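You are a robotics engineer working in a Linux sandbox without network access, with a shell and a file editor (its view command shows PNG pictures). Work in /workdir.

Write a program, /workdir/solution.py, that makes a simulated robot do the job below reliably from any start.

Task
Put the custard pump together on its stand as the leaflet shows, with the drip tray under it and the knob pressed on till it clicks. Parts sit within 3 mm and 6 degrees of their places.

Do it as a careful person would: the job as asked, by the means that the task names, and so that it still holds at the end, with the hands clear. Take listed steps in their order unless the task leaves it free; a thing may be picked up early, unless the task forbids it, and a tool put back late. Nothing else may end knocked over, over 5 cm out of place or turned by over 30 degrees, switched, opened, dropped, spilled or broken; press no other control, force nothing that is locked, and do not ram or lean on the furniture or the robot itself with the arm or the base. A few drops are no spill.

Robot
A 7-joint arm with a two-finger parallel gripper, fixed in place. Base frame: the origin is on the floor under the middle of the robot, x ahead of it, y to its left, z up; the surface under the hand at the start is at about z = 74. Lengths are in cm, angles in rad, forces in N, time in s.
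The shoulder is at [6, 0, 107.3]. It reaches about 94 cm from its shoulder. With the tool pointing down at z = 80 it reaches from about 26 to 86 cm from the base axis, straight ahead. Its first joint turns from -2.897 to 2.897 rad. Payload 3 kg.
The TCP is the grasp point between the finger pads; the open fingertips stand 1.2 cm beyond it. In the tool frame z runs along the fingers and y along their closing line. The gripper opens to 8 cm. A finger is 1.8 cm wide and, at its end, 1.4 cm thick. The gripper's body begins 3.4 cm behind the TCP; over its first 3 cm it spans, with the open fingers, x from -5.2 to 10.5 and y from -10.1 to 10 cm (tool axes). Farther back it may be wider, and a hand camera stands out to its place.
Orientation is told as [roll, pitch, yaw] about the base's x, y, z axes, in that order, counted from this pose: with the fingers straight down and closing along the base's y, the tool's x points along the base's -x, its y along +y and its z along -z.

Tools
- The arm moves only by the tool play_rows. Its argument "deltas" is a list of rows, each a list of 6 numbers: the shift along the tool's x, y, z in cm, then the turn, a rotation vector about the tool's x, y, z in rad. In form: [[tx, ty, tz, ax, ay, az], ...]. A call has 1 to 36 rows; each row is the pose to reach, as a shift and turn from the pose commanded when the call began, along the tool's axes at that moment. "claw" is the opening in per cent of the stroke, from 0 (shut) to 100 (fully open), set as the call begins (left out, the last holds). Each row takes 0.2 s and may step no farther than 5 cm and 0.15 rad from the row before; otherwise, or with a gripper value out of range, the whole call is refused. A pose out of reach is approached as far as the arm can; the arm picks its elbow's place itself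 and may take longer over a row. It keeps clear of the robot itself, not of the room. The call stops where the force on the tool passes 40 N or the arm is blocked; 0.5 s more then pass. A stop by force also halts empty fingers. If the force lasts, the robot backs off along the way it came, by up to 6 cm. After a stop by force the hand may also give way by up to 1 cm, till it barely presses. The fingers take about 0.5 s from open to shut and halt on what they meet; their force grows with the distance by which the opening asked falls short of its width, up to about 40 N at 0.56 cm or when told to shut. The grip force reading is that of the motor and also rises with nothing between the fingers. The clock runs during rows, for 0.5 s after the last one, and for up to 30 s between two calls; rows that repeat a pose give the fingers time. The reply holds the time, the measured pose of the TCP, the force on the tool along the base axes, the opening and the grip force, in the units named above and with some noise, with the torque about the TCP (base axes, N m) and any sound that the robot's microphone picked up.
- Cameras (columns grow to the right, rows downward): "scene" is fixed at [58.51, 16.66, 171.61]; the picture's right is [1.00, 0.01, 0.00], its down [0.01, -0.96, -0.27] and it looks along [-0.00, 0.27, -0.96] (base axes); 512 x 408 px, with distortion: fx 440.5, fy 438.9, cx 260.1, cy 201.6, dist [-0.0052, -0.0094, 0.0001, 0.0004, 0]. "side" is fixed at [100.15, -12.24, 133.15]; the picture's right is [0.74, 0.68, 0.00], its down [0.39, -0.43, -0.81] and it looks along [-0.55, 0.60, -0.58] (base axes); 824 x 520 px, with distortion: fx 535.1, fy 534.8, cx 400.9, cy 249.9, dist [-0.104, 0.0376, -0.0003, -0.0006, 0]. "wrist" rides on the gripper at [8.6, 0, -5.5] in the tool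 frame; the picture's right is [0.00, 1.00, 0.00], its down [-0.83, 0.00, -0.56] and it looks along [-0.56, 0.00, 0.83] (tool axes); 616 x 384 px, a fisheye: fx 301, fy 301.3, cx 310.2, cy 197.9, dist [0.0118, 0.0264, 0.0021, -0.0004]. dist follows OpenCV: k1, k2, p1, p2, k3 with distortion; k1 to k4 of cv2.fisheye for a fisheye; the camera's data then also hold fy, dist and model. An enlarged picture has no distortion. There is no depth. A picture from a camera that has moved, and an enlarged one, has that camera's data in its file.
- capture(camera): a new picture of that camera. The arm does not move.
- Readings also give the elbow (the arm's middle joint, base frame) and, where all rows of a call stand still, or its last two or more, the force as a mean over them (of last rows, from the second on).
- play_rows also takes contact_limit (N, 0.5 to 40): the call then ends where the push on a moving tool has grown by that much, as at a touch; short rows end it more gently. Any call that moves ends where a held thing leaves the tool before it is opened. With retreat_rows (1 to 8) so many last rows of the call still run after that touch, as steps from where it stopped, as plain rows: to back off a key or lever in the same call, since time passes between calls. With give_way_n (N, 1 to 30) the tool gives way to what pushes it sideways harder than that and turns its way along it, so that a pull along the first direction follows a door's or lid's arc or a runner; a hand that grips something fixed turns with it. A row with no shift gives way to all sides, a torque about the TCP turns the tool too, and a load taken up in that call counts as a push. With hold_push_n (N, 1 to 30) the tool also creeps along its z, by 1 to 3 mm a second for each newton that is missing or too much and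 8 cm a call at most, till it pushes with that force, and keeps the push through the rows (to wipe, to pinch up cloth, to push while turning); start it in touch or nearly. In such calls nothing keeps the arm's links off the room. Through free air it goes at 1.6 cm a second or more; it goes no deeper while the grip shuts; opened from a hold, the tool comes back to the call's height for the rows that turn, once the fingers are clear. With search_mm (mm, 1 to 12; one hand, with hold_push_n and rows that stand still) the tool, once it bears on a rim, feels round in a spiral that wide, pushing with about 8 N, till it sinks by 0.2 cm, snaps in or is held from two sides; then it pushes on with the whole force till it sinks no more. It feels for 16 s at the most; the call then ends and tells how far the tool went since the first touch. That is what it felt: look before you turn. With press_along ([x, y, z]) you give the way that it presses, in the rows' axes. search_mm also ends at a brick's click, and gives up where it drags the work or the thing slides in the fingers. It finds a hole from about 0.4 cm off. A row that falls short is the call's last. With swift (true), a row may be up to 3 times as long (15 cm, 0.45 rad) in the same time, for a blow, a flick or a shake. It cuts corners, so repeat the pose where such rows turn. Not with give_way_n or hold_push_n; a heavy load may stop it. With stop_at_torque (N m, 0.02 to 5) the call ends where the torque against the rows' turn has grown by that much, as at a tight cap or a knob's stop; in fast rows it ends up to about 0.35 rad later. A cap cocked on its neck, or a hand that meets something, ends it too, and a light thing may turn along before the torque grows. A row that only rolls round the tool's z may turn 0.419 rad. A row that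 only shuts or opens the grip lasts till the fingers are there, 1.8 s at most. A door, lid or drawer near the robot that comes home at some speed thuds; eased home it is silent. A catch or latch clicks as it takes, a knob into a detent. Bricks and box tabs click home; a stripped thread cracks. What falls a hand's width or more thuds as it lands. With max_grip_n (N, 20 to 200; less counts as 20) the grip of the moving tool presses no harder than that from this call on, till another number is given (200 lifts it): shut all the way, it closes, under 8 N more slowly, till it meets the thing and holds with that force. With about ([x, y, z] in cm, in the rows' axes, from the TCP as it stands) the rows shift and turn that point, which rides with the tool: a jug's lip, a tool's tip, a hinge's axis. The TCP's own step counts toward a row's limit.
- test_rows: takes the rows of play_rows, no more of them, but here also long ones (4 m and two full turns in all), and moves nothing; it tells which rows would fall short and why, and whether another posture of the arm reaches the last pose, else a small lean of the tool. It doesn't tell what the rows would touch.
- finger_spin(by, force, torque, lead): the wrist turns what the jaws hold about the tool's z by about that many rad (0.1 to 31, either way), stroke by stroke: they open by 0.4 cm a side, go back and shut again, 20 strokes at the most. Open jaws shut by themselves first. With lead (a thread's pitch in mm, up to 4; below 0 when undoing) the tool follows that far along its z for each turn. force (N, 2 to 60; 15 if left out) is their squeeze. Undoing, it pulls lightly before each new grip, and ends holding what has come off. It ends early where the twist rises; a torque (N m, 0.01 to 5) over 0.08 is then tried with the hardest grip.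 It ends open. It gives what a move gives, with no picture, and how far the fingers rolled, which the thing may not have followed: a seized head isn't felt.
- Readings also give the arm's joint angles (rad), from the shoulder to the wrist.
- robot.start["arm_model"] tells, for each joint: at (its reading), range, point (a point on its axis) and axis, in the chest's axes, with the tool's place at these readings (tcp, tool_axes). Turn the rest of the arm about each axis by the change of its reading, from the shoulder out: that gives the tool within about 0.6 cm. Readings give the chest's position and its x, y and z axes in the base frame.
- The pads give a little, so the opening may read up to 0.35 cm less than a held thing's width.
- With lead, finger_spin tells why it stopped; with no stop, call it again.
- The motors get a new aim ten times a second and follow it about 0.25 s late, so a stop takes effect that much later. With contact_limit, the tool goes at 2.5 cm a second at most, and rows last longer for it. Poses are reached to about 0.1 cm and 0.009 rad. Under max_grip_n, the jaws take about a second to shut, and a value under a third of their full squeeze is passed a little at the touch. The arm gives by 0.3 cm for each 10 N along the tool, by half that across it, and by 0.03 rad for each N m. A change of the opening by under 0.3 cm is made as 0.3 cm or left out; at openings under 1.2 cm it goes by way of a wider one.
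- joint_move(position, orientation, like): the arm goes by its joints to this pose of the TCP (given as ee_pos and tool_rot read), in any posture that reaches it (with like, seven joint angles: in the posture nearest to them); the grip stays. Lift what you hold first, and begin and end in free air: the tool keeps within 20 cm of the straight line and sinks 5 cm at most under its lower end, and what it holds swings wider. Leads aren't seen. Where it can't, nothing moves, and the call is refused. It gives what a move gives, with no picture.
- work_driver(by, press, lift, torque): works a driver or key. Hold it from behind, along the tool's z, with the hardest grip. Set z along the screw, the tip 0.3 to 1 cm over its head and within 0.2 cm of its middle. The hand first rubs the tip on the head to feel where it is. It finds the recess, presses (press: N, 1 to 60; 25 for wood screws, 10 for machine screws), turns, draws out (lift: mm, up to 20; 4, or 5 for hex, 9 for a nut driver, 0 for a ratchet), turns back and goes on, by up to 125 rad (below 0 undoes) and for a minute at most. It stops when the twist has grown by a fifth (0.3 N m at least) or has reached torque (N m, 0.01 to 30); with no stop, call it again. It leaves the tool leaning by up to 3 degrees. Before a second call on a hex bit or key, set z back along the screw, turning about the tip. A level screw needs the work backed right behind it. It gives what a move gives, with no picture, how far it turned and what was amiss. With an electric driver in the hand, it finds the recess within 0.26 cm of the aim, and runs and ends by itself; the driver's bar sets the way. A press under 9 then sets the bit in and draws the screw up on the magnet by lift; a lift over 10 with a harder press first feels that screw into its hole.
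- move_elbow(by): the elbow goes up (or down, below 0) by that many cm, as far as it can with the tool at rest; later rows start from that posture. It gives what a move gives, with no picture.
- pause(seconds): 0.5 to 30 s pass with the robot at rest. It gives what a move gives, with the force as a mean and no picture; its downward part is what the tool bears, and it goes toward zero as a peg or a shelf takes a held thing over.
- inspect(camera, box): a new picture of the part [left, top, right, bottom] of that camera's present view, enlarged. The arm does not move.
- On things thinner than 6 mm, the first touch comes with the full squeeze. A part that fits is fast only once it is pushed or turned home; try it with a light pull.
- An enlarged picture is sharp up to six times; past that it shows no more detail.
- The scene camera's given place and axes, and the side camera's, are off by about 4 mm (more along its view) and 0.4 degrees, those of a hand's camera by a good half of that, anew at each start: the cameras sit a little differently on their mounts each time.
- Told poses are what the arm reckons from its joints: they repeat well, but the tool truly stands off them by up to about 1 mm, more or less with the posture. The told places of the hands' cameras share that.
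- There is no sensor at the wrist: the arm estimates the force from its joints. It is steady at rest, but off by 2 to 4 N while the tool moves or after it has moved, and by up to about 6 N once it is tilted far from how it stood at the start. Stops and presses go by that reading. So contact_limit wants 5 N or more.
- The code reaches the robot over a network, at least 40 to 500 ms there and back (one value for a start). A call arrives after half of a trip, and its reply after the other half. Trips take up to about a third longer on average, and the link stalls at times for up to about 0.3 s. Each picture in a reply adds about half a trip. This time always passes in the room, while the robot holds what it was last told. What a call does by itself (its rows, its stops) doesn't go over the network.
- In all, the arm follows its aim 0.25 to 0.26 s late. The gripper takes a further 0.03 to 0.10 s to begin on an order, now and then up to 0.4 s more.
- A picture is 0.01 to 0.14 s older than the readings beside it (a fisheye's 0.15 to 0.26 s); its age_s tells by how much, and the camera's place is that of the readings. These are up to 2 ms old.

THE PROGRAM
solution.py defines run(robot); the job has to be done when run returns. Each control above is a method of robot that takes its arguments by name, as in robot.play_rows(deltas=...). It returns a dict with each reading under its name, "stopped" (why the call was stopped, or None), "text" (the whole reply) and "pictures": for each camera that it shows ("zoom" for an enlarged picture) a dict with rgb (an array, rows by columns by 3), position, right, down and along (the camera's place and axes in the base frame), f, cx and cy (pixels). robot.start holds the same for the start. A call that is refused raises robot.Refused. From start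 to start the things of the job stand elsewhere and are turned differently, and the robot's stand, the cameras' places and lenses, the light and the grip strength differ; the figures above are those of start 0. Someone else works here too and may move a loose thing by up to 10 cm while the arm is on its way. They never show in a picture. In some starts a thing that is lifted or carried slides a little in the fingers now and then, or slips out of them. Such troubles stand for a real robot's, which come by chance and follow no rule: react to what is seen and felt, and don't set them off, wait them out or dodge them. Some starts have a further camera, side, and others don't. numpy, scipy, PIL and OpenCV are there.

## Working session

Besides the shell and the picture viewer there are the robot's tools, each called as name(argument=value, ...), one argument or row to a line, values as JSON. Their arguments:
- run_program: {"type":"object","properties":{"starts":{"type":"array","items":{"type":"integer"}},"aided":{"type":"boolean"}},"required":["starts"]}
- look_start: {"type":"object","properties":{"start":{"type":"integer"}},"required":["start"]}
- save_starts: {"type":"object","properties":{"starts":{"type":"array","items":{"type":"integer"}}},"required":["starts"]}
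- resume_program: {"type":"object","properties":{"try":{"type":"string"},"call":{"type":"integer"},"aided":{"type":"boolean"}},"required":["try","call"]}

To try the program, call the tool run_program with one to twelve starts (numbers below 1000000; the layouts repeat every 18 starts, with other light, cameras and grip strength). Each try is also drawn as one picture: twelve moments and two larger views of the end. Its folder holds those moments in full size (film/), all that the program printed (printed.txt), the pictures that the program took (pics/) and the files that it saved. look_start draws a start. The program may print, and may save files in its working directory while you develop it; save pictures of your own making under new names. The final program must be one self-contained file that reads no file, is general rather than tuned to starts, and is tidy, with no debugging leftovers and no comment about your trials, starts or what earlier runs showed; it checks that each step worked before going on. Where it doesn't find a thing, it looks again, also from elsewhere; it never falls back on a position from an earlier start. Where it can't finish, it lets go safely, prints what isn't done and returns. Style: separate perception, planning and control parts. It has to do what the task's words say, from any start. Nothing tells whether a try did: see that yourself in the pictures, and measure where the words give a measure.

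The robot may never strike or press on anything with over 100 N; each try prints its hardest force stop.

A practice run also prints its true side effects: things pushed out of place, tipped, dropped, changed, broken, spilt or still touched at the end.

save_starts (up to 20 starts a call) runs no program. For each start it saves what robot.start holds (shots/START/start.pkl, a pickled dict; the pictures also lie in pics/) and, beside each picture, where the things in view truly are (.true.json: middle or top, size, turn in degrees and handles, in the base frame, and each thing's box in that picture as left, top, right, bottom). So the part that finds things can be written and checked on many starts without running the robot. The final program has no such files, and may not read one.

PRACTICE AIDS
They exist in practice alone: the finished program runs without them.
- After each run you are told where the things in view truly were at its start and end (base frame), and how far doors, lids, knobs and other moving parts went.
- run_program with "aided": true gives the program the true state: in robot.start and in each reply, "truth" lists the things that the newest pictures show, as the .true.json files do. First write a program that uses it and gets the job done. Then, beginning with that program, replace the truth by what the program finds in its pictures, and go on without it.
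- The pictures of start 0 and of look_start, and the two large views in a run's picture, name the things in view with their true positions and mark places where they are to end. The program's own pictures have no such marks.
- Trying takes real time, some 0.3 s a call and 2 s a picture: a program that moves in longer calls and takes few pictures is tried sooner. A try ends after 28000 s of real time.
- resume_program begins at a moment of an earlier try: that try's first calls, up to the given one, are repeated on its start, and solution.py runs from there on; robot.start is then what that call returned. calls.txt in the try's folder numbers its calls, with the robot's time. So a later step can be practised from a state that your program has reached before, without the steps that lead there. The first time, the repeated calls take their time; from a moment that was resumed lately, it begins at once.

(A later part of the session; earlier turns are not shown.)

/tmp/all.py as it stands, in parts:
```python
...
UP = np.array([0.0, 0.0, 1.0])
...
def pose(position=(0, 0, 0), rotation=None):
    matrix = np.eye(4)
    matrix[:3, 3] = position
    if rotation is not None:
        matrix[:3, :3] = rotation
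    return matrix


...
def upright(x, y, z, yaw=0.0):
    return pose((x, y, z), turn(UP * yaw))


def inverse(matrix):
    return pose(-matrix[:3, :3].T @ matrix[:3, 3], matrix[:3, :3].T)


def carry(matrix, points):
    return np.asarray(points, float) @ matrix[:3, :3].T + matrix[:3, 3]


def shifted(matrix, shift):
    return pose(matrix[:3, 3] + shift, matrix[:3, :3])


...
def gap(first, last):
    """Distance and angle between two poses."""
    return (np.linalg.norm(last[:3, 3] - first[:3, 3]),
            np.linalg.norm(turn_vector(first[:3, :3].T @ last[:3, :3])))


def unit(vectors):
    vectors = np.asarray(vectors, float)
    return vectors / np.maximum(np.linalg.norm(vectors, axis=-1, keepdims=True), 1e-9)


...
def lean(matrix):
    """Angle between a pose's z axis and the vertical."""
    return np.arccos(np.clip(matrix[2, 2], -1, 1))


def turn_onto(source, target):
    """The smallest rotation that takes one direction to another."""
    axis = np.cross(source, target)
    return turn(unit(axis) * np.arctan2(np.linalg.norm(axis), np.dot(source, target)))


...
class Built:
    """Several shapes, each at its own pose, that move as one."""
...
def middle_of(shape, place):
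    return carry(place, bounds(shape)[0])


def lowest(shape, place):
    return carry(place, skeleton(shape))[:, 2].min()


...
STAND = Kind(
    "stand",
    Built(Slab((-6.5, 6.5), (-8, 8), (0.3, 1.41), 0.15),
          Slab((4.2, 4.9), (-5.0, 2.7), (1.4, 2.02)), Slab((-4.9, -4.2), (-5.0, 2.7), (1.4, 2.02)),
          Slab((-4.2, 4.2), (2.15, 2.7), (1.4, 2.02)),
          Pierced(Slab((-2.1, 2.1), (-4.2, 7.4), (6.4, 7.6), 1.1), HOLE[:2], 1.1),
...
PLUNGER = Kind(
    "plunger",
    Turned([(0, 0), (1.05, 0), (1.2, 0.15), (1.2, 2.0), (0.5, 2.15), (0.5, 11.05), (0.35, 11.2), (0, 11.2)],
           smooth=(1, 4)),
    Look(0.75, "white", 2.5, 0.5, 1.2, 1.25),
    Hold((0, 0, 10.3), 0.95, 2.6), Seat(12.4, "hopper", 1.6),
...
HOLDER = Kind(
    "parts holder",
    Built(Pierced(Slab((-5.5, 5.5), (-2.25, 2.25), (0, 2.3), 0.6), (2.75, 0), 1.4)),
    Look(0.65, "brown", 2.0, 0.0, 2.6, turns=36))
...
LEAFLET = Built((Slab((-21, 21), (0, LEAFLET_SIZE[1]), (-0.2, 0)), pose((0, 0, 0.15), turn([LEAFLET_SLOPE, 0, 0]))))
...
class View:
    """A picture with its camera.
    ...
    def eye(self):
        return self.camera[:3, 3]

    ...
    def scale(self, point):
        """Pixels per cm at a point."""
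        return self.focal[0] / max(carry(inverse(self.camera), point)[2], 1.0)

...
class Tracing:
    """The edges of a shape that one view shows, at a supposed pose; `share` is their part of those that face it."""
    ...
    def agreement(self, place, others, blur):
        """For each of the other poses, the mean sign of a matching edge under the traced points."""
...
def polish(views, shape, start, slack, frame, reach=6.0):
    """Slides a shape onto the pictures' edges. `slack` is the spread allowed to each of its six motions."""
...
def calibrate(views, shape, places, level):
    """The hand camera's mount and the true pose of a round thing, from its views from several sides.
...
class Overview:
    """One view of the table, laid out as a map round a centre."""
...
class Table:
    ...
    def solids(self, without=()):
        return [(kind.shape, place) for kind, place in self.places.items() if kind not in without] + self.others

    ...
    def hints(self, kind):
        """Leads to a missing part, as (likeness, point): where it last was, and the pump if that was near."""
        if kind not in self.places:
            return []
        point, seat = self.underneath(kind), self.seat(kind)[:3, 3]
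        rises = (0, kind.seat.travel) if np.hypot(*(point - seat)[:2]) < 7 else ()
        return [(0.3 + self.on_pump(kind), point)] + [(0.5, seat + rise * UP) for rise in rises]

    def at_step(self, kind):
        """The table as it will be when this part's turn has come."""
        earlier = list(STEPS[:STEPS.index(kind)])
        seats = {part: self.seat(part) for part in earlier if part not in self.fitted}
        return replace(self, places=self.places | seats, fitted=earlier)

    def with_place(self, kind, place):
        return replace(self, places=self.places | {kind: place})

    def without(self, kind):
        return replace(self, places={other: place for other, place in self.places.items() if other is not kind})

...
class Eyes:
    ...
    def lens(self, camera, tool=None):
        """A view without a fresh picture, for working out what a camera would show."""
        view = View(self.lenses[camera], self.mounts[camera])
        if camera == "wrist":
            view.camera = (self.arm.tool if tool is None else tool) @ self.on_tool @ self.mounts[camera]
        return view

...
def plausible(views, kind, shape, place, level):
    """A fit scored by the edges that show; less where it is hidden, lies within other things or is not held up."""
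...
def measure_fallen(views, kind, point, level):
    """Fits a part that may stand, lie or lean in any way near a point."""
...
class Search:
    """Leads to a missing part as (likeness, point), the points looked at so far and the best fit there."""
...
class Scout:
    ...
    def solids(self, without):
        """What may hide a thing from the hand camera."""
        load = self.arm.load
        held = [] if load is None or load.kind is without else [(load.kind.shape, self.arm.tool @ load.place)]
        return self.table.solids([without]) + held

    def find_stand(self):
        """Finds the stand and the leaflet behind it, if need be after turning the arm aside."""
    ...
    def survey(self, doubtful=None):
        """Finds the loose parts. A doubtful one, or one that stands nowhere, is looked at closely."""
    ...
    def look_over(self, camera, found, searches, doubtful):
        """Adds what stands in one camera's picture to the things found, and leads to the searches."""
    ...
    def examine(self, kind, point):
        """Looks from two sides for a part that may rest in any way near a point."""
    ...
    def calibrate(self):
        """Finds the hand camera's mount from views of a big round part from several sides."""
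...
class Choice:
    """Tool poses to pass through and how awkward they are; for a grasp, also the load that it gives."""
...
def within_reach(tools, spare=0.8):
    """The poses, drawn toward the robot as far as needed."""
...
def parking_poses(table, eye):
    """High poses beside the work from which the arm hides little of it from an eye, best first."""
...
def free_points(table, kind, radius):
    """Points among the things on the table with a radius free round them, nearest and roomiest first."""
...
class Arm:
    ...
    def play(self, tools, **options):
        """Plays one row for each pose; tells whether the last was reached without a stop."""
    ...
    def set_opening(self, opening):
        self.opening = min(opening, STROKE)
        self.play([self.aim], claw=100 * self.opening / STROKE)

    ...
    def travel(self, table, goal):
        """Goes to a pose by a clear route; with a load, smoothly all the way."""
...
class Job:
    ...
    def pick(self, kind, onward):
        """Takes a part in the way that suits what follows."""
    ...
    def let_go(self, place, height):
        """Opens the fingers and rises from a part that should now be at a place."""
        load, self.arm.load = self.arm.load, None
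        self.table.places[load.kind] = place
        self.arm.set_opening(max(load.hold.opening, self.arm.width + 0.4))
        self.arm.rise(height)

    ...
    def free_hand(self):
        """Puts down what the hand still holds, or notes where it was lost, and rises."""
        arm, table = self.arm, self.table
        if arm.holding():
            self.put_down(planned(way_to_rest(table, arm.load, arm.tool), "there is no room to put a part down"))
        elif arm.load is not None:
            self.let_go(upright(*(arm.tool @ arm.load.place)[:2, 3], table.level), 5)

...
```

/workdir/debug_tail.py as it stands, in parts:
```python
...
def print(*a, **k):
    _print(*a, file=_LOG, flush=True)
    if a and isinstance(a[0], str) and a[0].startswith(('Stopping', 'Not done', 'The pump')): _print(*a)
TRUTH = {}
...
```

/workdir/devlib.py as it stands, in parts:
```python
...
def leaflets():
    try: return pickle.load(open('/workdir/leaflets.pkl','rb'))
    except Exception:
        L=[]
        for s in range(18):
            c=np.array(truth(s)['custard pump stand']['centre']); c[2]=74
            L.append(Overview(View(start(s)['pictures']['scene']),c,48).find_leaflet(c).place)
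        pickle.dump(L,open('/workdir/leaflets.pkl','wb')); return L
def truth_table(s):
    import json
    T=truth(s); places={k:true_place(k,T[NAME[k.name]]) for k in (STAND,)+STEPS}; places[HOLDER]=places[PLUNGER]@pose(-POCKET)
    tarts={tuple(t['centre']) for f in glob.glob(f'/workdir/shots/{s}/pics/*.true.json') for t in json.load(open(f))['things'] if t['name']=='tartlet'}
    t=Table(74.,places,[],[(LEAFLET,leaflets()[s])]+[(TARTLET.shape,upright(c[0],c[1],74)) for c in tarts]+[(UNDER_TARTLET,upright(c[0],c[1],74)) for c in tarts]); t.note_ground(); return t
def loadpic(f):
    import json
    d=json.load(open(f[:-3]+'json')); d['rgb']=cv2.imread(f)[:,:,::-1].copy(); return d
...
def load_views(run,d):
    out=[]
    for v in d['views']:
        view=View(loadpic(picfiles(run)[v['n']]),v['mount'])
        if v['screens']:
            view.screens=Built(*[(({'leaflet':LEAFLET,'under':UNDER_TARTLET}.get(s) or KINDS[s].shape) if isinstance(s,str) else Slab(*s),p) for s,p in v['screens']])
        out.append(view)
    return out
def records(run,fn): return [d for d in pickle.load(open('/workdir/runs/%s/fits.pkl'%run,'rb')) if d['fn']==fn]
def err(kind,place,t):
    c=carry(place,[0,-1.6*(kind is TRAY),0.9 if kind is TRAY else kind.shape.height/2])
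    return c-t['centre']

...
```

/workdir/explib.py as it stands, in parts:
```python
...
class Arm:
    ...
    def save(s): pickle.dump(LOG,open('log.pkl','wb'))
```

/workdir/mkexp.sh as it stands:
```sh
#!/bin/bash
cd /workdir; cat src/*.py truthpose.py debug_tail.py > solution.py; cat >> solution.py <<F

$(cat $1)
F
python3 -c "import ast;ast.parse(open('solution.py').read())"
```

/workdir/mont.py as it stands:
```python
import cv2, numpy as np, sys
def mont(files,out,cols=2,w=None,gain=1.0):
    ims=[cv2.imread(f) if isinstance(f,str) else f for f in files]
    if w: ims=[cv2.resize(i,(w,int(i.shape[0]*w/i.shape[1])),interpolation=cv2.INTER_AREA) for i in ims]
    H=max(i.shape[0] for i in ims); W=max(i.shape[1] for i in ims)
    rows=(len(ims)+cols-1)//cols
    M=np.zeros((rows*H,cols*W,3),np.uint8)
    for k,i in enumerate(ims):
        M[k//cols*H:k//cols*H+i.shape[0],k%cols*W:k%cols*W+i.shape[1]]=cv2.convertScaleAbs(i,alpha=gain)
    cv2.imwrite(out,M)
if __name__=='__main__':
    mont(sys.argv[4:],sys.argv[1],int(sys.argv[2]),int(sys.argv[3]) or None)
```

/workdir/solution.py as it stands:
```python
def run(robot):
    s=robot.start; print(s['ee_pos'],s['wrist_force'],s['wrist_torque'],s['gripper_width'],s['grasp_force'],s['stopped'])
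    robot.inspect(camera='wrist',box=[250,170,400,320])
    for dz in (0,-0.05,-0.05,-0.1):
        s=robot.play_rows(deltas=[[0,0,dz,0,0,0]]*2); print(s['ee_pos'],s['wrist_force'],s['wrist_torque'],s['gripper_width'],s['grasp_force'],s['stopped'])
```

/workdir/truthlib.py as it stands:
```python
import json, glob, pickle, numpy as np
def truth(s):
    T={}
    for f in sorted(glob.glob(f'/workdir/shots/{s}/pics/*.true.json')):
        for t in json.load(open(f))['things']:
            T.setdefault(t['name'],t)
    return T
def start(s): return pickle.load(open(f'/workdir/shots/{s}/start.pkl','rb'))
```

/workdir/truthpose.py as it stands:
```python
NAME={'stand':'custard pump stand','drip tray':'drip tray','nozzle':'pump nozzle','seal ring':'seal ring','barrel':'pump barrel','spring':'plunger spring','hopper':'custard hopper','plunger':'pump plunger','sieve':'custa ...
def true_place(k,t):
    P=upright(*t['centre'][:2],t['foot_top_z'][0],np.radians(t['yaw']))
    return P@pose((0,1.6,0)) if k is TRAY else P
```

View /tmp/m.png

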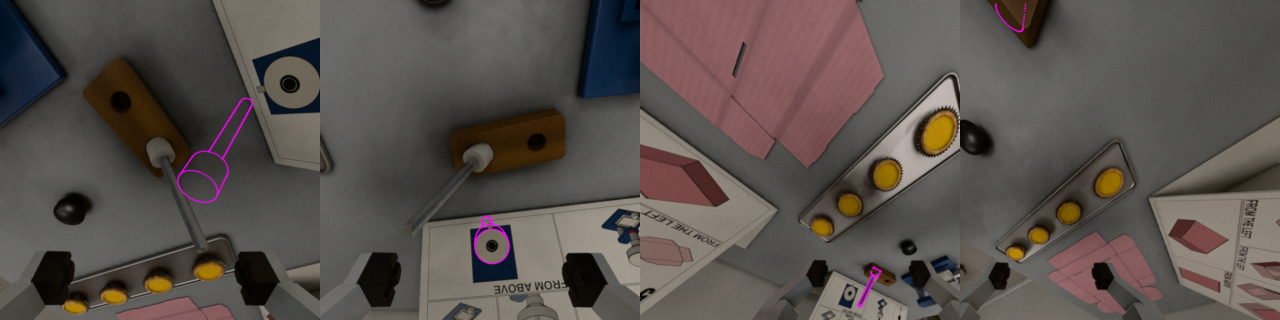

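```bash
cd /workdir && cat > /tmp/p77b.py <<'EOF'
exec(open('/workdir/devlib.py').read())
run='037_start77'; mount=np.load('/tmp/m77.npy')
holder=upright(78.7,30.4,74,np.radians(-33))
views=[View(loadpic('/workdir/runs/%s/pics/%d_zoom.png'%(run,n)),mount) for n in (390,392)]
def tri(ps):
    A=np.zeros((3,3));b=np.zeros(3)
    for v,p in zip(views,ps):
        u=(np.array(p)*v.size/320-v.middle)/v.focal; d=unit(v.camera[:3,:3]@np.r_[u,1]); M=np.eye(3)-np.outer(d,d); A+=M; b+=M@v.eye
    return np.linalg.solve(A,b)
a,b=tri([(161,151),(155,160)]),tri([(204,246),(95,230)]); z=unit(b-a); print(a,b,np.linalg.norm(b-a),views[0].size,[v.scale(a) for v in views],views[0].gain)
P=pose(a-2.1*z,turn_onto(UP,z))
for v in views: v.screens=Built((HOLDER.shape,holder))
m=polish(views,PLUNGER.shape,P,np.array([.5,.5,.4,.2,.2,.2]),pose(middle_of(PLUNGER.shape,P)),8); print('no heed',m.score,m.place[:3,3],np.degrees(lean(m.place)),plausible(views,PLUNGER,PLUNGER.shape,m.place,74).score,lowest(PLUNGER.shape,m.place))
for v in views: v.heed=Overview(v,np.array([81,28.8,74.]),14).colours['steel']; v._slopes={}
print('heed',plausible(views,PLUNGER,PLUNGER.shape,m.place,74).score,[[round(float(Tracing(v,PLUNGER.shape,m.place).agreement(m.place,m.place[None],bl)[0]),2) for v in views] for bl in (1.5,3,5)])
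np.save('/tmp/p77true.npy',m.place)
EOF
python3 /tmp/p77b.py; cat test_fallen.py | head -30; python3 - <<'EOF'
import glob,pickle,collections
c=collections.Counter()
for f in glob.glob('/workdir/runs/*/fits.pkl'):
    try:
        for d in pickle.load(open(f,'rb')):
            if d['fn']=='fallen' and d.get('truth'): c[d['kind']]+=1
    except Exception as e: pass
print(c)
EOF
```

```text
[81.42 28.67 76.84] [85.08 26.47 85.49] 9.650038292703309 [616 616] [np.float64(19.70856564263182), np.float64(19.53967923728069)] 1.4772727272727273
no heed 0.1920604407787323 [80.33 29.13 74.97] 28.30476266922782 0.19260756335100557 74.53710416979042
heed 0.1756227821850837 [[0.17, 0.18], [0.14, 0.12], [0.11, 0.06]]
exec(open('/workdir/devlib.py').read())
ims=[]
for arg in sys.argv[1:]:
    run,*sel=arg.split(':')
    for d in records(run,'fallen'):
        n=d['views'][0]['n']
        if sel and str(n) not in sel and d['kind'].split()[-1] not in sel: continue
        k=KINDS[d['kind']]; views=load_views(run,d); t0=time.time()
        m=measure_fallen(views,k,d['point'],d['level']); t=d['truth']
        print(run,n,k.name,'%.2f (was %.2f)'%(m.score,d['score']),'lead off %.1f'%np.linalg.norm(d['point'][:2]-t['centre'][:2]),'err',err(k,m.place,t),'tilt %.0f/%s'%(np.degrees(lean(m.place)),t['tilt']),'%.0fs'%(time.time()-t0),flush=True)
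        for i,v in enumerate(views):
            im=draw(v,k.shape,m.place,'%d %.2f'%(n,m.score)); h=cv2.resize(np.uint8(255*v.heed),None,fx=.25,fy=.25); im[-h.shape[0]:,:h.shape[1]]=h[...,None]
            f='/tmp/tf_%s_%d_%d.jpg'%(run,n,i); cv2.imwrite(f,im); ims.append(f)
import subprocess; subprocess.run(['python3','/workdir/mont.py','/tmp/m.jpg','4','380']+ims[:16])
Counter({'seal ring': 95, 'barrel': 79, 'knob': 72, 'hopper': 65, 'plunger': 42, 'drip tray': 42, 'lid': 31, 'nozzle': 30, 'spring': 20, 'sieve': 8})
```

```bash
cd /workdir && cat > /tmp/pl.py <<'EOF'
exec(open('/workdir/devlib.py').read())
out=[]
for f in sorted(glob.glob('/workdir/runs/*/fits.pkl')):
    run=f.split('/')[-2]
    for d in records(run,'fallen'):
        if d['kind']=='plunger' and d.get('truth'):
            t=d['truth']; e=np.linalg.norm(err(PLUNGER,d['out'],t)); off=np.linalg.norm(d['point'][:2]-t['centre'][:2])
            out.append('%s:%d s%.2f e%.1f off%.0f t%s'%(run.replace('_start','_'),d['views'][0]['n'],d['score'],e,off,t['tilt']))
print(' | '.join(out))
EOF
python3 /tmp/pl.py
```

```text
022_14:346 s0.09 e25.6 off26 t94 | 022_14:352 s0.24 e0.3 off5 t94 | 022_14:371 s0.13 e25.0 off24 t94 | 022_14:375 s0.15 e27.7 off28 t94 | 022_14:386 s0.10 e26.9 off33 t94 | 022_14:394 s0.24 e51.6 off50 t94 | 022_14:407 s0.09 e27.8 off33 t94 | 022_14:411 s0.08 e39.0 off46 t94 | 022_14:422 s0.09 e40.8 off47 t94 | 022_14:426 s0.11 e22.5 off25 t94 | 022_16:474 s0.12 e33.6 off28 t0 | 022_16:478 s0.19 e28.4 off29 t0 | 022_16:496 s0.24 e33.0 off35 t0 | 022_16:505 s0.07 e52.3 off47 t0 | 022_16:518 s0.11 e40.7 off41 t0 | 022_16:522 s0.14 e44.5 off50 t0 | 022_16:533 s0.12 e44.2 off49 t0 | 022_16:537 s0.08 e55.9 off62 t0 | 022_16:548 s0.14 e38.4 off37 t0 | 022_16:553 s0.10 e57.0 off63 t0 | 022_5:100 s0.21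 e2.6 off5 t94 | 022_5:108 s0.12 e50.0 off48 t94 | 022_5:124 s0.18 e53.5 off51 t94 | 022_5:129 s0.15 e47.6 off45 t94 | 022_5:142 s0.21 e37.9 off42 t94 | 022_5:149 s0.10 e50.4 off50 t94 | 022_5:159 s0.04 e60.9 off64 t94 | 022_5:163 s0.12 e42.8 off46 t94 | 022_5:173 s0.12 e49.9 off48 t94 | 022_5:181 s0.26 e37.8 off37 t94 | 022_8:418 s0.18 e42.6 off42 t109 | 022_8:426 s0.25 e27.7 off30 t109 | 022_8:448 s0.16 e44.8 off43 t109 | 022_8:453 s0.07 e51.9 off46 t109 | 022_8:476 s0.09 e66.1 off69 t109 | 022_8:480 s0.10 e68.6 off72 t109 | 022_8:507 s0.12 e0.1 off5 t109 | 022_8:514 s0.09 e64.5 off66 t109 | 022_8:532 s0.11 e41.6 off39 t109 | 022_8:540 s0.20 e27.7 off31 t109 | 026_20:1105 s0.42 e0.1 off0 t4 | 032_27:151 s0.30 e0.3 off0 t0
```

```bash
cd /workdir && cat > exp_plunger.py <<'EOF'
def drop(job, kind, rng):
    arm, table = job.arm, job.table
    job.pick(kind, lambda rest, load: Choice(0))
    pts = free_points(table.with_place(kind, arm.tool @ arm.load.place), kind, 2.0)
    p = pts[rng.integers(len(pts))]
    goal = within_reach([shifted(arm.aim, (p - arm.aim[:3, 3]) * [1, 1, 0] + rng.uniform(0, 5) * UP)])[0]
    try:
        arm.travel(table, goal)
        d = np.r_[rng.normal(size=2), 0]; d = 2.5 * unit(d)
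        arm.opening = min(arm.width + 1.2, 8)
        arm.play([shifted(arm.aim, s * d) for s in (0.3, 0.65, 1, 1)], claw=100 * arm.opening / 8)
    except Trouble as e: print('   real slip', e)
    job.let_go(upright(*(arm.tool @ arm.load.place)[:2, 3], table.level), 3)
def _run(robot):
    job = Job(robot); table = job.table; kind = PLUNGER
    rng = np.random.default_rng(int(abs(robot.start['ee_pos'][0] * 1000 + robot.start['pictures']['scene']['f'] * 10)))
    job.scout.find_stand(); job.scout.survey(); job.scout.calibrate()
    for n in range(4):
        try:
            drop(job, kind, rng)
        except Trouble as e: print('Looking again (before drop):', e); job.free_hand()
        job.arm.travel(table, parking_poses(table, job.scout.eyes.lens('scene').eye)[0]); job.arm.set_opening(8)
        search = Search(table.hints(kind)); found = set(table.places) - {kind}
        for cam in job.scout.eyes.fixed: job.scout.look_over(cam, found, {kind: search}, kind)
        t = TRUTH[NAME[kind.name]]; print('RESULT', t, [(round(float(l), 2), p.round()) for l, p in search.leads])
        lead = min((l for l in search.leads[len(search.hints):] or search.leads), key=lambda l: abs(np.linalg.norm(l[1][:2] - t['centre'][:2]) - 4 * np.sin(np.radians(t['tilt']))))
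        m = job.scout.examine(kind, lead[1])
        table.places[kind] = m.place; job.scout.examined.add(kind)
        if np.linalg.norm(carry(m.place, 5.6 * UP) - t['centre']) > 1: print('RESULT bad fit'); break
EOF
./mkexp.sh exp_plunger.py
```

```text
(no output)
```

run_program(
  starts=[77,44,60,74,3,9],
  aided=true,
)

```text
start 77: the program ran to its end; ended at 206 s after 104 calls; force stops 0; side effects: cp plunger on the floor; picture: runs/040_start77/film.png
truly, at the start (base frame, cm): custard pump stand middle [63.6, 35.3, 77.8], turned -45.0 degrees; drip tray middle [62.8, 8.4, 74.9], turned 40.0 degrees; pump nozzle middle [70.2, 24.5, 76.4], turned -136.0 degrees; seal ring middle [76.5, 8.9, 74.4], turned 7.0 degrees; pump barrel middle [68.5, 13.9, 76.6], turned -47.0 degrees; plunger spring middle [54.6, 19.4, 75.3], turned -117.0 degrees; custard hopper middle [52.5, 51.3, 77.6], turned 114.0 degrees; pump plunger middle [81.0, 28.8, 80.1], turned -33.0 degrees; custard sieve middle [34.0, 43.3, 75.0], turned 7.0 degrees; hopper lid middle [43.7, 30.1, 75.3], turned -73.0 degrees; plunger knob middle [73.7, 17.0, 75.3], turned -72.0 degrees; tartlet middle [77.4, -5.4, 75.5], turned 135.0 degrees; tartlet middle [83.3, 0.6, 75.5], turned -175.0 degrees
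truly, at the end (base frame, cm): custard pump stand middle [63.6, 35.3, 77.8], turned -45.0 degrees; drip tray middle [62.8, 8.4, 74.9], turned 40.0 degrees; pump nozzle middle [70.2, 24.5, 76.4], turned -136.0 degrees; seal ring middle [76.5, 8.9, 74.4], turned 7.0 degrees; pump barrel middle [68.5, 13.9, 76.6], turned -47.0 degrees; plunger spring middle [54.6, 19.4, 75.3], turned -117.0 degrees; custard hopper middle [52.5, 51.3, 77.6], turned 114.0 degrees; custard sieve middle [34.0, 43.3, 75.0], turned 7.0 degrees; hopper lid middle [43.7, 30.1, 75.3], turned -73.0 degrees; plunger knob middle [73.7, 17.0, 75.3], turned -72.0 degrees; custard pump leaflet middle [83.2, 51.1, 87.3], turned -37.0 degrees; pump parts holder middle [78.7, 30.4, 75.1], turned -32.0 degrees

start 44: the program ran to its end; ended at 350 s after 168 calls; force stops 0; side effects: none; picture: runs/040_start44/film.png
truly, at the start (base frame, cm): custard pump stand middle [59.7, 38.1, 77.8], turned -45.0 degrees; drip tray middle [56.8, 14.1, 74.9], turned 67.0 degrees; pump nozzle middle [45.4, 30.4, 76.4], turned 136.0 degrees; seal ring middle [64.2, 26.8, 74.4], turned -94.0 degrees; pump barrel middle [74.4, 12.3, 76.6], turned -113.0 degrees; plunger spring middle [41.4, 24.8, 75.3], turned -23.0 degrees; custard hopper middle [46.1, 56.9, 77.6], turned 119.0 degrees; pump plunger middle [77.6, 31.7, 80.1], turned -49.0 degrees; custard sieve middle [29.6, 51.3, 75.0], turned 17.0 degrees; hopper lid middle [37.9, 39.5, 75.3], turned -40.0 degrees; plunger knob middle [82.6, 26.1, 75.3], turned -80.0 degrees; pump parts holder middle [75.8, 33.8, 75.1], turned -49.0 degrees
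truly, at the end (base frame, cm): custard pump stand middle [59.7, 38.1, 77.8], turned -45.0 degrees; drip tray middle [56.8, 14.1, 74.9], turned 67.0 degrees; pump nozzle middle [45.4, 30.4, 76.4], turned 136.0 degrees; seal ring middle [64.2, 26.8, 74.4], turned -94.0 degrees; pump barrel middle [74.4, 12.3, 76.6], turned -113.0 degrees; plunger spring middle [41.4, 24.8, 75.3], turned -23.0 degrees; custard hopper middle [46.1, 56.9, 77.6], turned 119.0 degrees; pump plunger middle [50.4, 47.1, 74.9], turned 61.0 degrees; custard sieve middle [29.6, 51.3, 75.0], turned 17.0 degrees; hopper lid middle [37.9, 39.5, 75.3], turned -40.0 degrees; plunger knob middle [82.6, 26.1, 75.3], turned -80.0 degrees; pump parts holder middle [75.8, 33.8, 75.1], turned -49.0 degrees; custard pump leaflet middle [83.1, 47.3, 87.3], turned -45.0 degrees

start 60: the program ran to its end; ended at 389 s after 169 calls; force stops 0; side effects: none; picture: runs/040_start60/film.png
truly, at the start (base frame, cm): custard pump stand middle [59.9, 39.1, 77.8], turned -49.0 degrees; drip tray middle [35.7, 36.1, 74.9], turned 35.0 degrees; pump nozzle middle [44.4, 43.4, 76.4], turned 71.0 degrees; seal ring middle [65.9, 8.2, 74.4], turned 20.0 degrees; pump barrel middle [63.3, 15.4, 76.6], turned 105.0 degrees; plunger spring middle [60.2, 23.9, 75.3], turned 18.0 degrees; custard hopper middle [48.0, 59.8, 77.6], turned 134.0 degrees; pump plunger middle [75.7, 22.8, 80.1], turned -42.0 degrees; custard sieve middle [36.5, 54.3, 75.0], turned 45.0 degrees; hopper lid middle [46.3, 25.5, 75.3], turned -17.0 degrees; plunger knob middle [79.2, 32.4, 75.3], turned -14.0 degrees
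truly, at the end (base frame, cm): custard pump stand middle [59.9, 39.1, 77.8], turned -49.0 degrees; drip tray middle [35.7, 36.1, 74.9], turned 35.0 degrees; pump nozzle middle [44.4, 43.4, 76.4], turned 71.0 degrees; seal ring middle [65.9, 8.2, 74.4], turned 20.0 degrees; pump barrel middle [63.3, 15.4, 76.6], turned 105.0 degrees; plunger spring middle [60.2, 23.9, 75.3], turned 18.0 degrees; custard hopper middle [48.0, 59.8, 77.6], turned 134.0 degrees; pump plunger middle [68.8, 19.4, 79.6], turned -44.0 degrees; custard sieve middle [36.5, 54.3, 75.0], turned 45.0 degrees; hopper lid middle [46.3, 25.5, 75.3], turned -17.0 degrees; plunger knob middle [79.2, 32.4, 75.3], turned -14.0 degrees; pump parts holder middle [73.6, 24.6, 75.1], turned -42.0 degrees; tartlet middle [79.8, 4.1, 75.5], turned -175.0 degrees; tartlet middle [85.7, 10.0, 75.5], turned -125.0 degrees; narrow tray middle [82.7, 7.1, 74.4], turned -45.0 degrees; tartlet middle [73.8, -1.8, 75.5], turned 135.0 degrees

start 74: the program ran to its end; ended at 317 s after 163 calls; force stops 0; side effects: none; picture: runs/040_start74/film.png
truly, at the start (base frame, cm): custard pump stand middle [54.4, 48.7, 77.8], turned -45.0 degrees; drip tray middle [45.1, 35.7, 74.9], turned -153.0 degrees; pump nozzle middle [73.3, 25.2, 76.4], turned 132.0 degrees; seal ring middle [65.1, 19.1, 74.4], turned -163.0 degrees; pump barrel middle [35.3, 45.2, 76.6], turned 0.0 degrees; plunger spring middle [70.4, 41.9, 75.3], turned -24.0 degrees; custard hopper middle [45.1, 60.7, 77.6], turned -41.0 degrees; pump plunger middle [65.2, 34.0, 80.1], turned -22.0 degrees; custard sieve middle [35.4, 68.2, 75.0], turned 44.0 degrees; hopper lid middle [26.4, 53.5, 75.3], turned 171.0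 degrees; plunger knob middle [55.6, 21.9, 75.3], turned 154.0 degrees; pump parts holder middle [62.6, 35.0, 75.1], turned -22.0 degrees
truly, at the end (base frame, cm): custard pump stand middle [54.4, 48.7, 77.8], turned -45.0 degrees; drip tray middle [45.1, 35.7, 74.9], turned -153.0 degrees; pump nozzle middle [73.3, 25.2, 76.4], turned 132.0 degrees; seal ring middle [65.1, 19.1, 74.4], turned -163.0 degrees; pump barrel middle [35.3, 45.2, 76.6], turned 0.0 degrees; plunger spring middle [70.4, 41.9, 75.3], turned -24.0 degrees; custard hopper middle [45.1, 60.8, 77.6], turned -41.0 degrees; pump plunger middle [74.1, 47.9, 74.9], turned 89.0 degrees; custard sieve middle [35.4, 68.2, 75.0], turned 44.0 degrees; hopper lid middle [26.4, 53.5, 75.3], turned 171.0 degrees; plunger knob middle [56.5, 16.1, 75.3], turned 53.0 degrees; pump parts holder middle [62.7, 34.8, 75.1], turned -23.0 degrees; custard pump leaflet middle [70.8, 70.4, 87.3], turned -29.0 degrees; tartlet middle [88.1, 26.6, 75.5], turned -75.0 degrees; tartlet middle [82.2, 20.6, 75.5], turned -125.0 degrees; narrow tray middle [79.2, 17.7, 74.4], turned -45.0 degrees

start 3: the program ran to its end; ended at 374 s after 163 calls; force stops 0; side effects: none; picture: runs/040_start3/film.png
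truly, at the start (base frame, cm): custard pump stand middle [63.0, 49.1, 77.8], turned -38.0 degrees; drip tray middle [52.9, 29.5, 74.9], turned 10.0 degrees; pump nozzle middle [59.7, 18.5, 76.4], turned -129.0 degrees; seal ring middle [64.9, 21.0, 74.4], turned -3.0 degrees; pump barrel middle [73.1, 23.8, 76.6], turned -122.0 degrees; plunger spring middle [88.5, 33.4, 75.3], turned -1.0 degrees; custard hopper middle [52.0, 64.3, 77.6], turned 157.0 degrees; pump plunger middle [80.5, 38.1, 80.1], turned -13.0 degrees; custard sieve middle [31.9, 61.5, 75.0], turned -54.0 degrees; hopper lid middle [40.4, 46.7, 75.3], turned 68.0 degrees; plunger knob middle [65.8, 35.4, 75.3], turned -48.0 degrees
truly, at the end (base frame, cm): custard pump stand middle [63.0, 49.1, 77.8], turned -38.0 degrees; drip tray middle [52.9, 29.5, 74.9], turned 10.0 degrees; pump nozzle middle [59.7, 18.5, 76.4], turned -129.0 degrees; seal ring middle [64.9, 21.0, 74.4], turned -3.0 degrees; pump barrel middle [73.1, 23.8, 76.6], turned -122.0 degrees; plunger spring middle [88.5, 33.4, 75.3], turned -1.0 degrees; custard hopper middle [52.0, 64.3, 77.6], turned 157.0 degrees; pump plunger middle [70.4, 35.6, 74.9], turned 168.0 degrees; custard sieve middle [31.9, 61.5, 75.0], turned -54.0 degrees; hopper lid middle [40.4, 46.7, 75.3], turned 68.0 degrees; plunger knob middle [67.6, 37.4, 75.3], turned -7.0 degrees; pump parts holder middle [78.5, 38.8, 75.1], turned -14.0 degrees; custard pump leaflet middle [85.3, 61.4, 87.3], turned -48.0 degrees; tartlet middle [89.2, 20.6, 75.5], turned -125.0 degrees; narrow tray middle [86.3, 17.7, 74.4], turned -45.0 degrees; tartlet middle [83.3, 14.7, 75.5], turned -175.0 degrees

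start 9: the program ran to its end; ended at 340 s after 154 calls; force stops 0; side effects: none; picture: runs/040_start9/film.png
truly, at the start (base frame, cm): custard pump stand middle [60.1, 46.2, 77.8], turned -37.0 degrees; drip tray middle [58.1, 22.0, 74.9], turned 170.0 degrees; pump nozzle middle [73.0, 21.7, 76.4], turned 52.0 degrees; seal ring middle [64.8, 11.6, 74.4], turned 6.0 degrees; pump barrel middle [77.3, 25.0, 76.6], turned -91.0 degrees; plunger spring middle [77.4, 37.9, 75.3], turned 153.0 degrees; custard hopper middle [47.6, 59.9, 77.6], turned -49.0 degrees; pump plunger middle [72.6, 33.5, 80.1], turned -51.0 degrees; custard sieve middle [35.8, 53.3, 75.0], turned -138.0 degrees; hopper lid middle [44.2, 32.4, 75.3], turned -89.0 degrees; plunger knob middle [82.5, 31.8, 75.3], turned 94.0 degrees
truly, at the end (base frame, cm): custard pump stand middle [60.1, 46.2, 77.8], turned -37.0 degrees; drip tray middle [58.1, 22.0, 74.9], turned 170.0 degrees; pump nozzle middle [73.0, 21.7, 76.4], turned 52.0 degrees; seal ring middle [64.8, 11.6, 74.4], turned 6.0 degrees; pump barrel middle [77.3, 25.0, 76.6], turned -91.0 degrees; plunger spring middle [77.4, 37.9, 75.3], turned 153.0 degrees; custard hopper middle [47.6, 59.9, 77.6], turned -49.0 degrees; pump plunger middle [52.8, 64.4, 74.9], turned -141.0 degrees; custard sieve middle [35.8, 53.3, 75.0], turned -138.0 degrees; hopper lid middle [44.2, 32.4, 75.3], turned -89.0 degrees; plunger knob middle [82.5, 31.8, 75.3], turned 94.0 degrees; custard pump leaflet middle [80.6, 58.5, 87.3], turned -50.0 degrees; pump parts holder middle [70.9, 35.6, 75.1], turned -51.0 degrees
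```

```bash
cd /workdir && for d in runs/040_*; do echo $d; grep -a "fallen\|^Looking\|bad fit\|Error\|strays\|resting plunger.*tilt [1-9]\|held plunger" $d/log.txt | cut -c1-150; done
```

```text
runs/040_start3
   held plunger 0.38/0.00 slid [ 0.15  0.05 -0.02] turn [-0.31  0.34  0.02] err [-0.03  0.01 -0.03] tilt 0.3/0 nom err [0.07 0.05 0.  ] 
   strays plunger 0.59@[58. 38.] 0.33@[19. 34.] true ([60.2, 34.1, 74.9], 94)
   strays plunger 0.60@[57. 39.] true ([60.2, 34.1, 74.9], 94)
   fallen plunger 0.37 lead [57.8 37.6 74. ] err [ 0.03 -0.   -0.05] tilt 94.4/94 cpu 39
   resting plunger 0.45 moved [-0.   -0.    0.03] err [ 0.04  0.01 -0.02] tilt 94.4/94
Looking again (before drop): the knob is not where it was
   strays plunger 0.59@[58. 38.] 0.31@[20. 34.] true ([60.2, 34.1, 74.9], 94)
   strays plunger 0.60@[57. 39.] true ([60.2, 34.1, 74.9], 94)
   fallen plunger 0.39 lead [57.8 37.6 74. ] err [ 0.08  0.07 -0.07] tilt 94.7/94 cpu 39
   resting plunger 0.43 moved [0.07 0.01 0.03] err [ 0.07  0.02 -0.04] tilt 94.7/94
   held plunger 0.48/0.00 slid [ 0.08  0.02 -0.03] turn [ 0.   -0.5   0.01] err [-0.03  0.    0.04] tilt 94.2/94 nom err [-0.   -0.07 -0.04] 
   strays plunger 0.62@[59. 36.] 0.33@[19. 34.] true ([61.3, 32.9, 74.9], 94)
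   strays plunger 0.62@[58. 37.] true ([61.3, 32.9, 74.9], 94)
   fallen plunger 0.39 lead [58.8 36.4 74. ] err [-0.05 -0.06 -0.  ] tilt 94.3/94 cpu 37
   resting plunger 0.36 moved [-0.01  0.01 -0.  ] err [-0.05 -0.05 -0.  ] tilt 94.3/94
   held plunger 0.42/0.00 slid [ 0.01  0.05 -0.05] turn [0.12 0.22 0.24] err [-0.06 -0.05  0.02] tilt 94.5/94 nom err [-0.08 -0.07 -0.  ] 
   strays plunger 0.57@[70. 40.] 0.31@[19. 34.] true ([70.4, 35.6, 74.9], 94)
   strays plunger 0.53@[70. 41.] true ([70.4, 35.6, 74.9], 94)
   fallen plunger 0.36 lead [70.  39.8 74. ] err [ 0.16  0.02 -0.04] tilt 94.7/94 cpu 33
runs/040_start44
   strays sieve 0.16@[32. 50.] true ([29.6, 51.3, 75.0], 0)
   held plunger 0.32/0.00 slid [ 0.   -0.04 -0.04] turn [ 0.28 -0.06 -0.  ] err [-0.05  0.    0.08] tilt 0.3/0 nom err [-0.05  0.02  0.04] 
   strays plunger 0.94@[41.  2.] 0.56@[25. 64.] 0.27@[35. 43.] true ([55.2, 24.4, 79.6], 0)
   strays plunger 0.77@[105.  12.] 0.41@[93. 27.] 0.41@[56. 24.] true ([55.2, 24.4, 79.6], 0)
   fallen plunger 0.43 lead [55.5 24.6 74. ] err [-0.06 -0.03  0.04] tilt 0.0/0 cpu 37
   held plunger 0.46/0.00 slid [-0.01  0.02 -0.05] turn [-0.08 -0.04 -0.  ] err [-0.09 -0.03  0.09] tilt 0.2/0 nom err [-0.08 -0.04  0.04] 
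   strays plunger 0.94@[41.  2.] 0.67@[62. 21.] 0.52@[25. 64.] true ([66.3, 18.1, 74.9], 94)
   strays plunger 0.77@[105.  12.] 0.65@[64. 20.] 0.41@[93. 27.] true ([66.3, 18.1, 74.9], 94)
   fallen plunger 0.43 lead [63.  20.5 74. ] err [-0.06 -0.05  0.11] tilt 94.5/94 cpu 27
   resting plunger 0.45 moved [0.   0.02 0.01] err [-0.05 -0.03  0.11] tilt 94.5/94
   held plunger 0.47/0.00 slid [0.03 0.03 0.04] turn [ 0.01 -0.05  0.04] err [-0.07  0.09  0.07] tilt 94.5/94 nom err [-0.06  0.06  0.11] 
   strays plunger 0.94@[41.  2.] 0.57@[25. 64.] 0.53@[47. 49.] true ([52.4, 45.4, 75.7], 85)
   strays plunger 0.74@[105.  12.] 0.66@[50. 47.] 0.41@[93. 27.] true ([52.4, 45.4, 75.7], 85)
   fallen plunger 0.38 lead [48.7 47.6 74. ] err [-0.05  0.03 -0.01] tilt 85.4/85 cpu 34
   resting plunger 0.39 moved [0.02 0.01 0.01] err [-0.04  0.03  0.  ] tilt 85.4/85
   held plunger 0.45/0.00 slid [ 0.03  0.03 -0.01] turn [ 0.09 -0.02 -0.04] err [-0.03 -0.01  0.13] tilt 85.4/85 nom err [-0.03 -0.05  0.1 ] 
   strays plunger 0.94@[41.  2.] 0.57@[46. 50.] 0.55@[25. 64.] true ([50.4, 47.1, 74.9], 94)
   strays plunger 0.77@[105.  12.] 0.53@[48. 49.] 0.41@[93. 27.] true ([50.4, 47.1, 74.9], 94)
   fallen plunger 0.36 lead [47.7 48.8 74. ] err [ 0.01 -0.05  0.04] tilt 94.2/94 cpu 22
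runs/040_start60
   held plunger 0.38/0.00 slid [-0.   -0.   -0.03] turn [ 0.07 -0.04  0.  ] err [ 0.08 -0.08  0.08] tilt 0.1/0 nom err [ 0.08 -0.08  0.05] 
   strays plunger 0.71@[26. 32.] 0.69@[22. 29.] 0.35@[66. 22.] true ([65.9, 22.2, 79.6], 0)
   strays plunger 0.24@[65. 23.] true ([65.9, 22.2, 79.6], 0)
   fallen plunger 0.43 lead [65.9 22.3 74.1] err [ 0.06 -0.04  0.06] tilt 0.0/0 cpu 27
   held plunger 0.43/0.00 slid [ 0.01  0.04 -0.03] turn [-0.25 -0.08  0.  ] err [ 0.05 -0.04  0.07] tilt 0.2/0 nom err [ 0.07 -0.05  0.04] 
   strays plunger 0.70@[26. 32.] 0.69@[22. 29.] 0.32@[69. 20.] true ([67.9, 20.2, 79.6], 0)
   strays plunger 0.18@[68. 21.] true ([67.9, 20.2, 79.6], 0)
   fallen plunger 0.43 lead [68.  19.9 74.1] err [ 0.11 -0.03  0.06] tilt 0.0/0 cpu 26
   held plunger 0.42/0.00 slid [ 0.05 -0.05 -0.01] turn [0.2  0.09 0.  ] err [ 0.05 -0.05  0.06] tilt 0.1/0 nom err [ 0.08 -0.01  0.05] 
   strays plunger 0.71@[26. 32.] 0.69@[22. 29.] 0.30@[70. 18.] true ([69.8, 18.2, 79.6], 0)
   strays plunger 0.20@[69. 19.] true ([69.8, 18.2, 79.6], 0)
   fallen plunger 0.43 lead [70.  18.  74.1] err [ 0.11 -0.01  0.06] tilt 0.0/0 cpu 25
   held plunger 0.43/0.00 slid [ 0.02 -0.01 -0.01] turn [-0.08 -0.02  0.  ] err [ 0.09 -0.04  0.06] tilt 0.0/0 nom err [ 0.11 -0.01  0.04] 
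   strays plunger 0.71@[26. 32.] 0.70@[22. 29.] 0.34@[69. 19.] true ([68.8, 19.4, 79.6], 0)
   strays plunger 0.22@[68. 20.] true ([68.8, 19.4, 79.6], 0)
   fallen plunger 0.44 lead [69.  19.1 74.1] err [ 0.12 -0.07  0.06] tilt 0.0/0 cpu 24
runs/040_start74
   held plunger 0.39/0.00 slid [ 0.05 -0.08 -0.01] turn [ 0.16  0.03 -0.  ] err [-0.01 -0.02  0.03] tilt 0.3/0 nom err [0.01 0.05 0.02] 
   strays plunger 0.88@[22.  8.] 0.85@[25. 34.] 0.26@[43. 54.] true ([43.3, 53.7, 79.6], 0)
   strays plunger 0.21@[43. 54.] true ([43.3, 53.7, 79.6], 0)
   fallen plunger 0.39 lead [42.9 54.  74. ] err [-0.   -0.06  0.03] tilt 0.0/0 cpu 34
   held plunger 0.39/0.00 slid [ 0.03 -0.05 -0.  ] turn [ 0.33 -0.07 -0.  ] err [ 0.03 -0.02  0.02] tilt 0.3/0 nom err [0.04 0.02 0.02] 
   strays plunger 0.88@[22.  8.] 0.85@[25. 34.] 0.52@[55. 35.] true ([58.7, 32.8, 74.9], 94)
   strays plunger 0.62@[55. 35.] 0.15@[61. 31.] true ([58.7, 32.8, 74.9], 94)
   fallen plunger 0.37 lead [54.9 35.  74. ] err [ 0.01 -0.07  0.08] tilt 94.4/94 cpu 39
   resting plunger 0.45 moved [0.01 0.04 0.02] err [ 0.01 -0.04  0.1 ] tilt 94.4/94
Looking again (before drop): the knob is not where it was
   strays plunger 0.90@[22.  8.] 0.85@[25. 34.] 0.52@[55. 35.] true ([58.7, 32.8, 74.9], 94)
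   strays plunger 0.62@[55. 35.] 0.15@[61. 31.] true ([58.7, 32.8, 74.9], 94)
   fallen plunger 0.37 lead [54.9 35.  74. ] err [-0.01 -0.04  0.09] tilt 94.3/94 cpu 37
   resting plunger 0.45 moved [-0.03 -0.01  0.01] err [-0.04 -0.06  0.1 ] tilt 94.3/94
   held plunger 0.46/0.00 slid [ 0.03 -0.05  0.05] turn [-0.2  -0.31 -0.45] err [0.03 0.04 0.07] tilt 94.0/94 nom err [0.05 0.03 0.1 ] 
   strays plunger 0.88@[22.  8.] 0.85@[25. 34.] 0.58@[70. 48.] true ([74.1, 47.9, 74.9], 94)
   strays plunger 0.57@[70. 48.] true ([74.1, 47.9, 74.9], 94)
   fallen plunger 0.45 lead [69.7 48.4 74. ] err [ 0.05 -0.06  0.06] tilt 94.6/94 cpu 32
runs/040_start77
   held plunger 0.35/0.00 slid [ 0.02 -0.    0.  ] turn [ 0.07  0.05 -0.  ] err [-0.08 -0.08 -0.02] tilt 0.1/0 nom err [-0.06 -0.08 -0.01] 
   strays plunger 0.80@[29.  5.] 0.77@[40. -3.] 0.77@[33. -5.] true ([80.5, 26.8, 76.9], 71)
   strays plunger 0.69@[78. 23.] 0.12@[59. 41.] 0.12@[59. 41.] true ([80.5, 26.8, 76.9], 71)
   fallen plunger 0.37 lead [78.3 23.3 74. ] err [-0.02 -0.07 -0.06] tilt 71.3/71 cpu 27
   resting plunger 0.45 moved [0.02 0.03 0.01] err [ 0.   -0.04 -0.05] tilt 71.3/71
   held plunger 0.44/0.00 slid [-0.   -0.   -0.01] turn [ 0.   -0.03 -0.05] err [-0.04 -0.01 -0.04] tilt 71.3/71 nom err [-0.03 -0.01 -0.05] 
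   strays plunger 0.80@[29.  5.] 0.77@[40. -3.] 0.77@[33. -5.] true ([54.5, 52.9, 0.9], 94)
   strays plunger 0.09@[58. 41.] 0.09@[58. 41.] 0.09@[59. 41.] true ([54.5, 52.9, 0.9], 94)
   fallen plunger 0.10 lead [57.9 40.9 74. ] err [  3.69 -13.17  74.51] tilt 89.8/94 cpu 34
RESULT bad fit
runs/040_start9
   held plunger 0.36/0.00 slid [ 0.02  0.   -0.  ] turn [-0.06 -0.02 -0.  ] err [-0.06  0.03 -0.04] tilt 0.3/0 nom err [-0.04  0.04 -0.04] 
   strays plunger 0.75@[27. 36.] 0.64@[38. 45.] 0.15@[32. 49.] true ([34.3, 47.7, 74.9], 94)
   strays plunger 0.46@[37. 46.] true ([34.3, 47.7, 74.9], 94)
   fallen plunger 0.40 lead [38.1 45.2 74. ] err [ 0.1   0.1  -0.07] tilt 95.7/94 cpu 24
   resting plunger 0.31 moved [-0.02  0.03  0.  ] err [ 0.08  0.11 -0.07] tilt 95.7/94
   held plunger 0.46/0.00 slid [ 0.01 -0.02  0.06] turn [-0.38 -1.22 -0.77] err [ 0.03  0.05 -0.01] tilt 94.5/94 nom err [ 0.07  0.1  -0.07] 
   strays plunger 0.73@[27. 36.] 0.58@[57. 62.] true ([52.8, 64.4, 74.9], 94)
   strays plunger 0.55@[56. 64.] true ([52.8, 64.4, 74.9], 94)
   fallen plunger 0.40 lead [56.7 62.2 74. ] err [-0.   -0.01 -0.  ] tilt 94.8/94 cpu 36
Looking again (before drop): the plunger cannot be reached
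   strays plunger 0.74@[27. 36.] 0.59@[57. 62.] true ([52.8, 64.4, 74.9], 94)
   strays plunger 0.56@[56. 64.] true ([52.8, 64.4, 74.9], 94)
   fallen plunger 0.39 lead [56.7 62.2 74. ] err [-0.03 -0.01 -0.04] tilt 94.6/94 cpu 36
Looking again (before drop): the plunger cannot be reached
   strays plunger 0.73@[27. 36.] 0.58@[57. 62.] true ([52.8, 64.4, 74.9], 94)
   strays plunger 0.56@[56. 64.] true ([52.8, 64.4, 74.9], 94)
   fallen plunger 0.39 lead [56.7 62.2 74. ] err [-0.01 -0.01 -0.02] tilt 94.7/94 cpu 34
```

```bash
cd /workdir && cat > /tmp/p77c.py <<'EOF'
exec(open('/workdir/devlib.py').read())
G=float(sys.argv[1])
run='037_start77'; mount=np.load('/tmp/m77.npy'); T=np.load('/tmp/p77true.npy')
holder=upright(78.6,30.3,74,np.radians(-33)); out=[]
views=[View(loadpic('/workdir/runs/%s/pics/%d_zoom.png'%(run,n)),mount) for n in (390,392)]
for v in views: v.screens=Built((HOLDER.shape,holder),(LEAFLET,leaflets()[77%18])); v.gain*=G
m=measure_fallen(views,PLUNGER,np.array([81,28.8,74.]),74.)
out.append('77: %.2f e%.1f true %.2f'%(m.score,gap(m.place,T)[0],plausible(views,PLUNGER,PLUNGER.shape,T,74).score))
for run,ns in (('022_start14',(352,394,375)),('022_start16',(496,478)),('022_start5',(100,181,142)),('022_start8',(426,507,540)),('040_start77',None)):
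    for d in records(run,'fallen'):
        if d['kind']=='plunger' and (ns is None or d['views'][0]['n'] in ns):
            views=load_views(run,d)
            for v in views: v.gain*=G
            m=measure_fallen(views,PLUNGER,d['point'],d['level'])
            out.append('%d: %.2f e%.0f'%(d['views'][0]['n'],m.score,np.linalg.norm(err(PLUNGER,m.place,d['truth']))))
print(G,' | '.join(out))
EOF
export OMP_NUM_THREADS=1; (python3 /tmp/p77c.py 1 & python3 /tmp/p77c.py 2.5; wait) 2>&1 | tail -8
```

```text
    views=load_views(run,d)
  File "<string>", line 33, in load_views
KeyError: 352
Traceback (most recent call last):
  File "/tmp/p77c.py", line 12, in <module>
    views=load_views(run,d)
  File "<string>", line 33, in load_views
KeyError: 352
```

```bash
cd /workdir && ls runs/022_start14/pics 2>/dev/null | wc -l; cat > /tmp/p77c.py <<'EOF'
exec(open('/workdir/devlib.py').read())
G=float(sys.argv[1])
run='037_start77'; mount=np.load('/tmp/m77.npy'); T=np.load('/tmp/p77true.npy')
tb=truth_table(77%18); tb.places[STAND]=upright(60.9,29.9,74,np.radians(-40)); tb=tb.at_step(PLUNGER).without(PLUNGER); out=[]
for pair in ((390,392),(398,400),(411,413),(415,418),(429,431),(449,451),(474,476),(488,490),(498,500)):
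    views=[View(loadpic('/workdir/runs/%s/pics/%d_zoom.png'%(run,n)),mount) for n in pair]
    for v in views: v.screens=Built(*tb.solids()); v.gain*=G
    v=views[0]; tool=v.told@inverse(pose((8.6,0,-5.5),np.array([[0,1,0],[-.826,0,-.563],[-.563,0,.826]]).T))
    m=measure_fallen(views,PLUNGER,np.r_[tool[:2,3],74.],74.)
    out.append('%d@%s: %.2f e%.1f'%(pair[0],tool[:2,3].round(),m.score,gap(m.place,T)[0])+(' true %.2f'%plausible(views,PLUNGER,PLUNGER.shape,T,74).score if pair[0] in(390,474) else ''))
print(G,' | '.join(out))
EOF
export OMP_NUM_THREADS=1; (timeout 570 python3 /tmp/p77c.py 1 & timeout 570 python3 /tmp/p77c.py 2.5; wait) 2>&1 | tail -8
```

```text
0
1.0 390@[81. 29.]: 0.21 e1.1 true 0.18 | 398@[62. 31.]: 0.03 e15.7 | 411@[62. 28.]: 0.27 e24.6 | 415@[63. 27.]: 0.06 e16.9 | 429@[86.  7.]: 0.18 e21.4 | 449@[86.  7.]: 0.19 e21.5 | 474@[62. 29.]: 0.09 e22.9 true 0.10 | 488@[80. 29.]: 0.23 e1.0 | 498@[40. 18.]: 0.05 e44.3
2.5 390@[81. 29.]: 0.13 e4.7 true 0.22 | 398@[62. 31.]: 0.04 e15.9 | 411@[62. 28.]: 0.32 e24.8 | 415@[63. 27.]: 0.07 e18.9 | 429@[86.  7.]: 0.24 e21.5 | 449@[86.  7.]: 0.24 e21.5 | 474@[62. 29.]: 0.06 e22.5 true 0.12 | 488@[80. 29.]: 0.29 e1.0 | 498@[40. 18.]: 0.13 e44.4
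```

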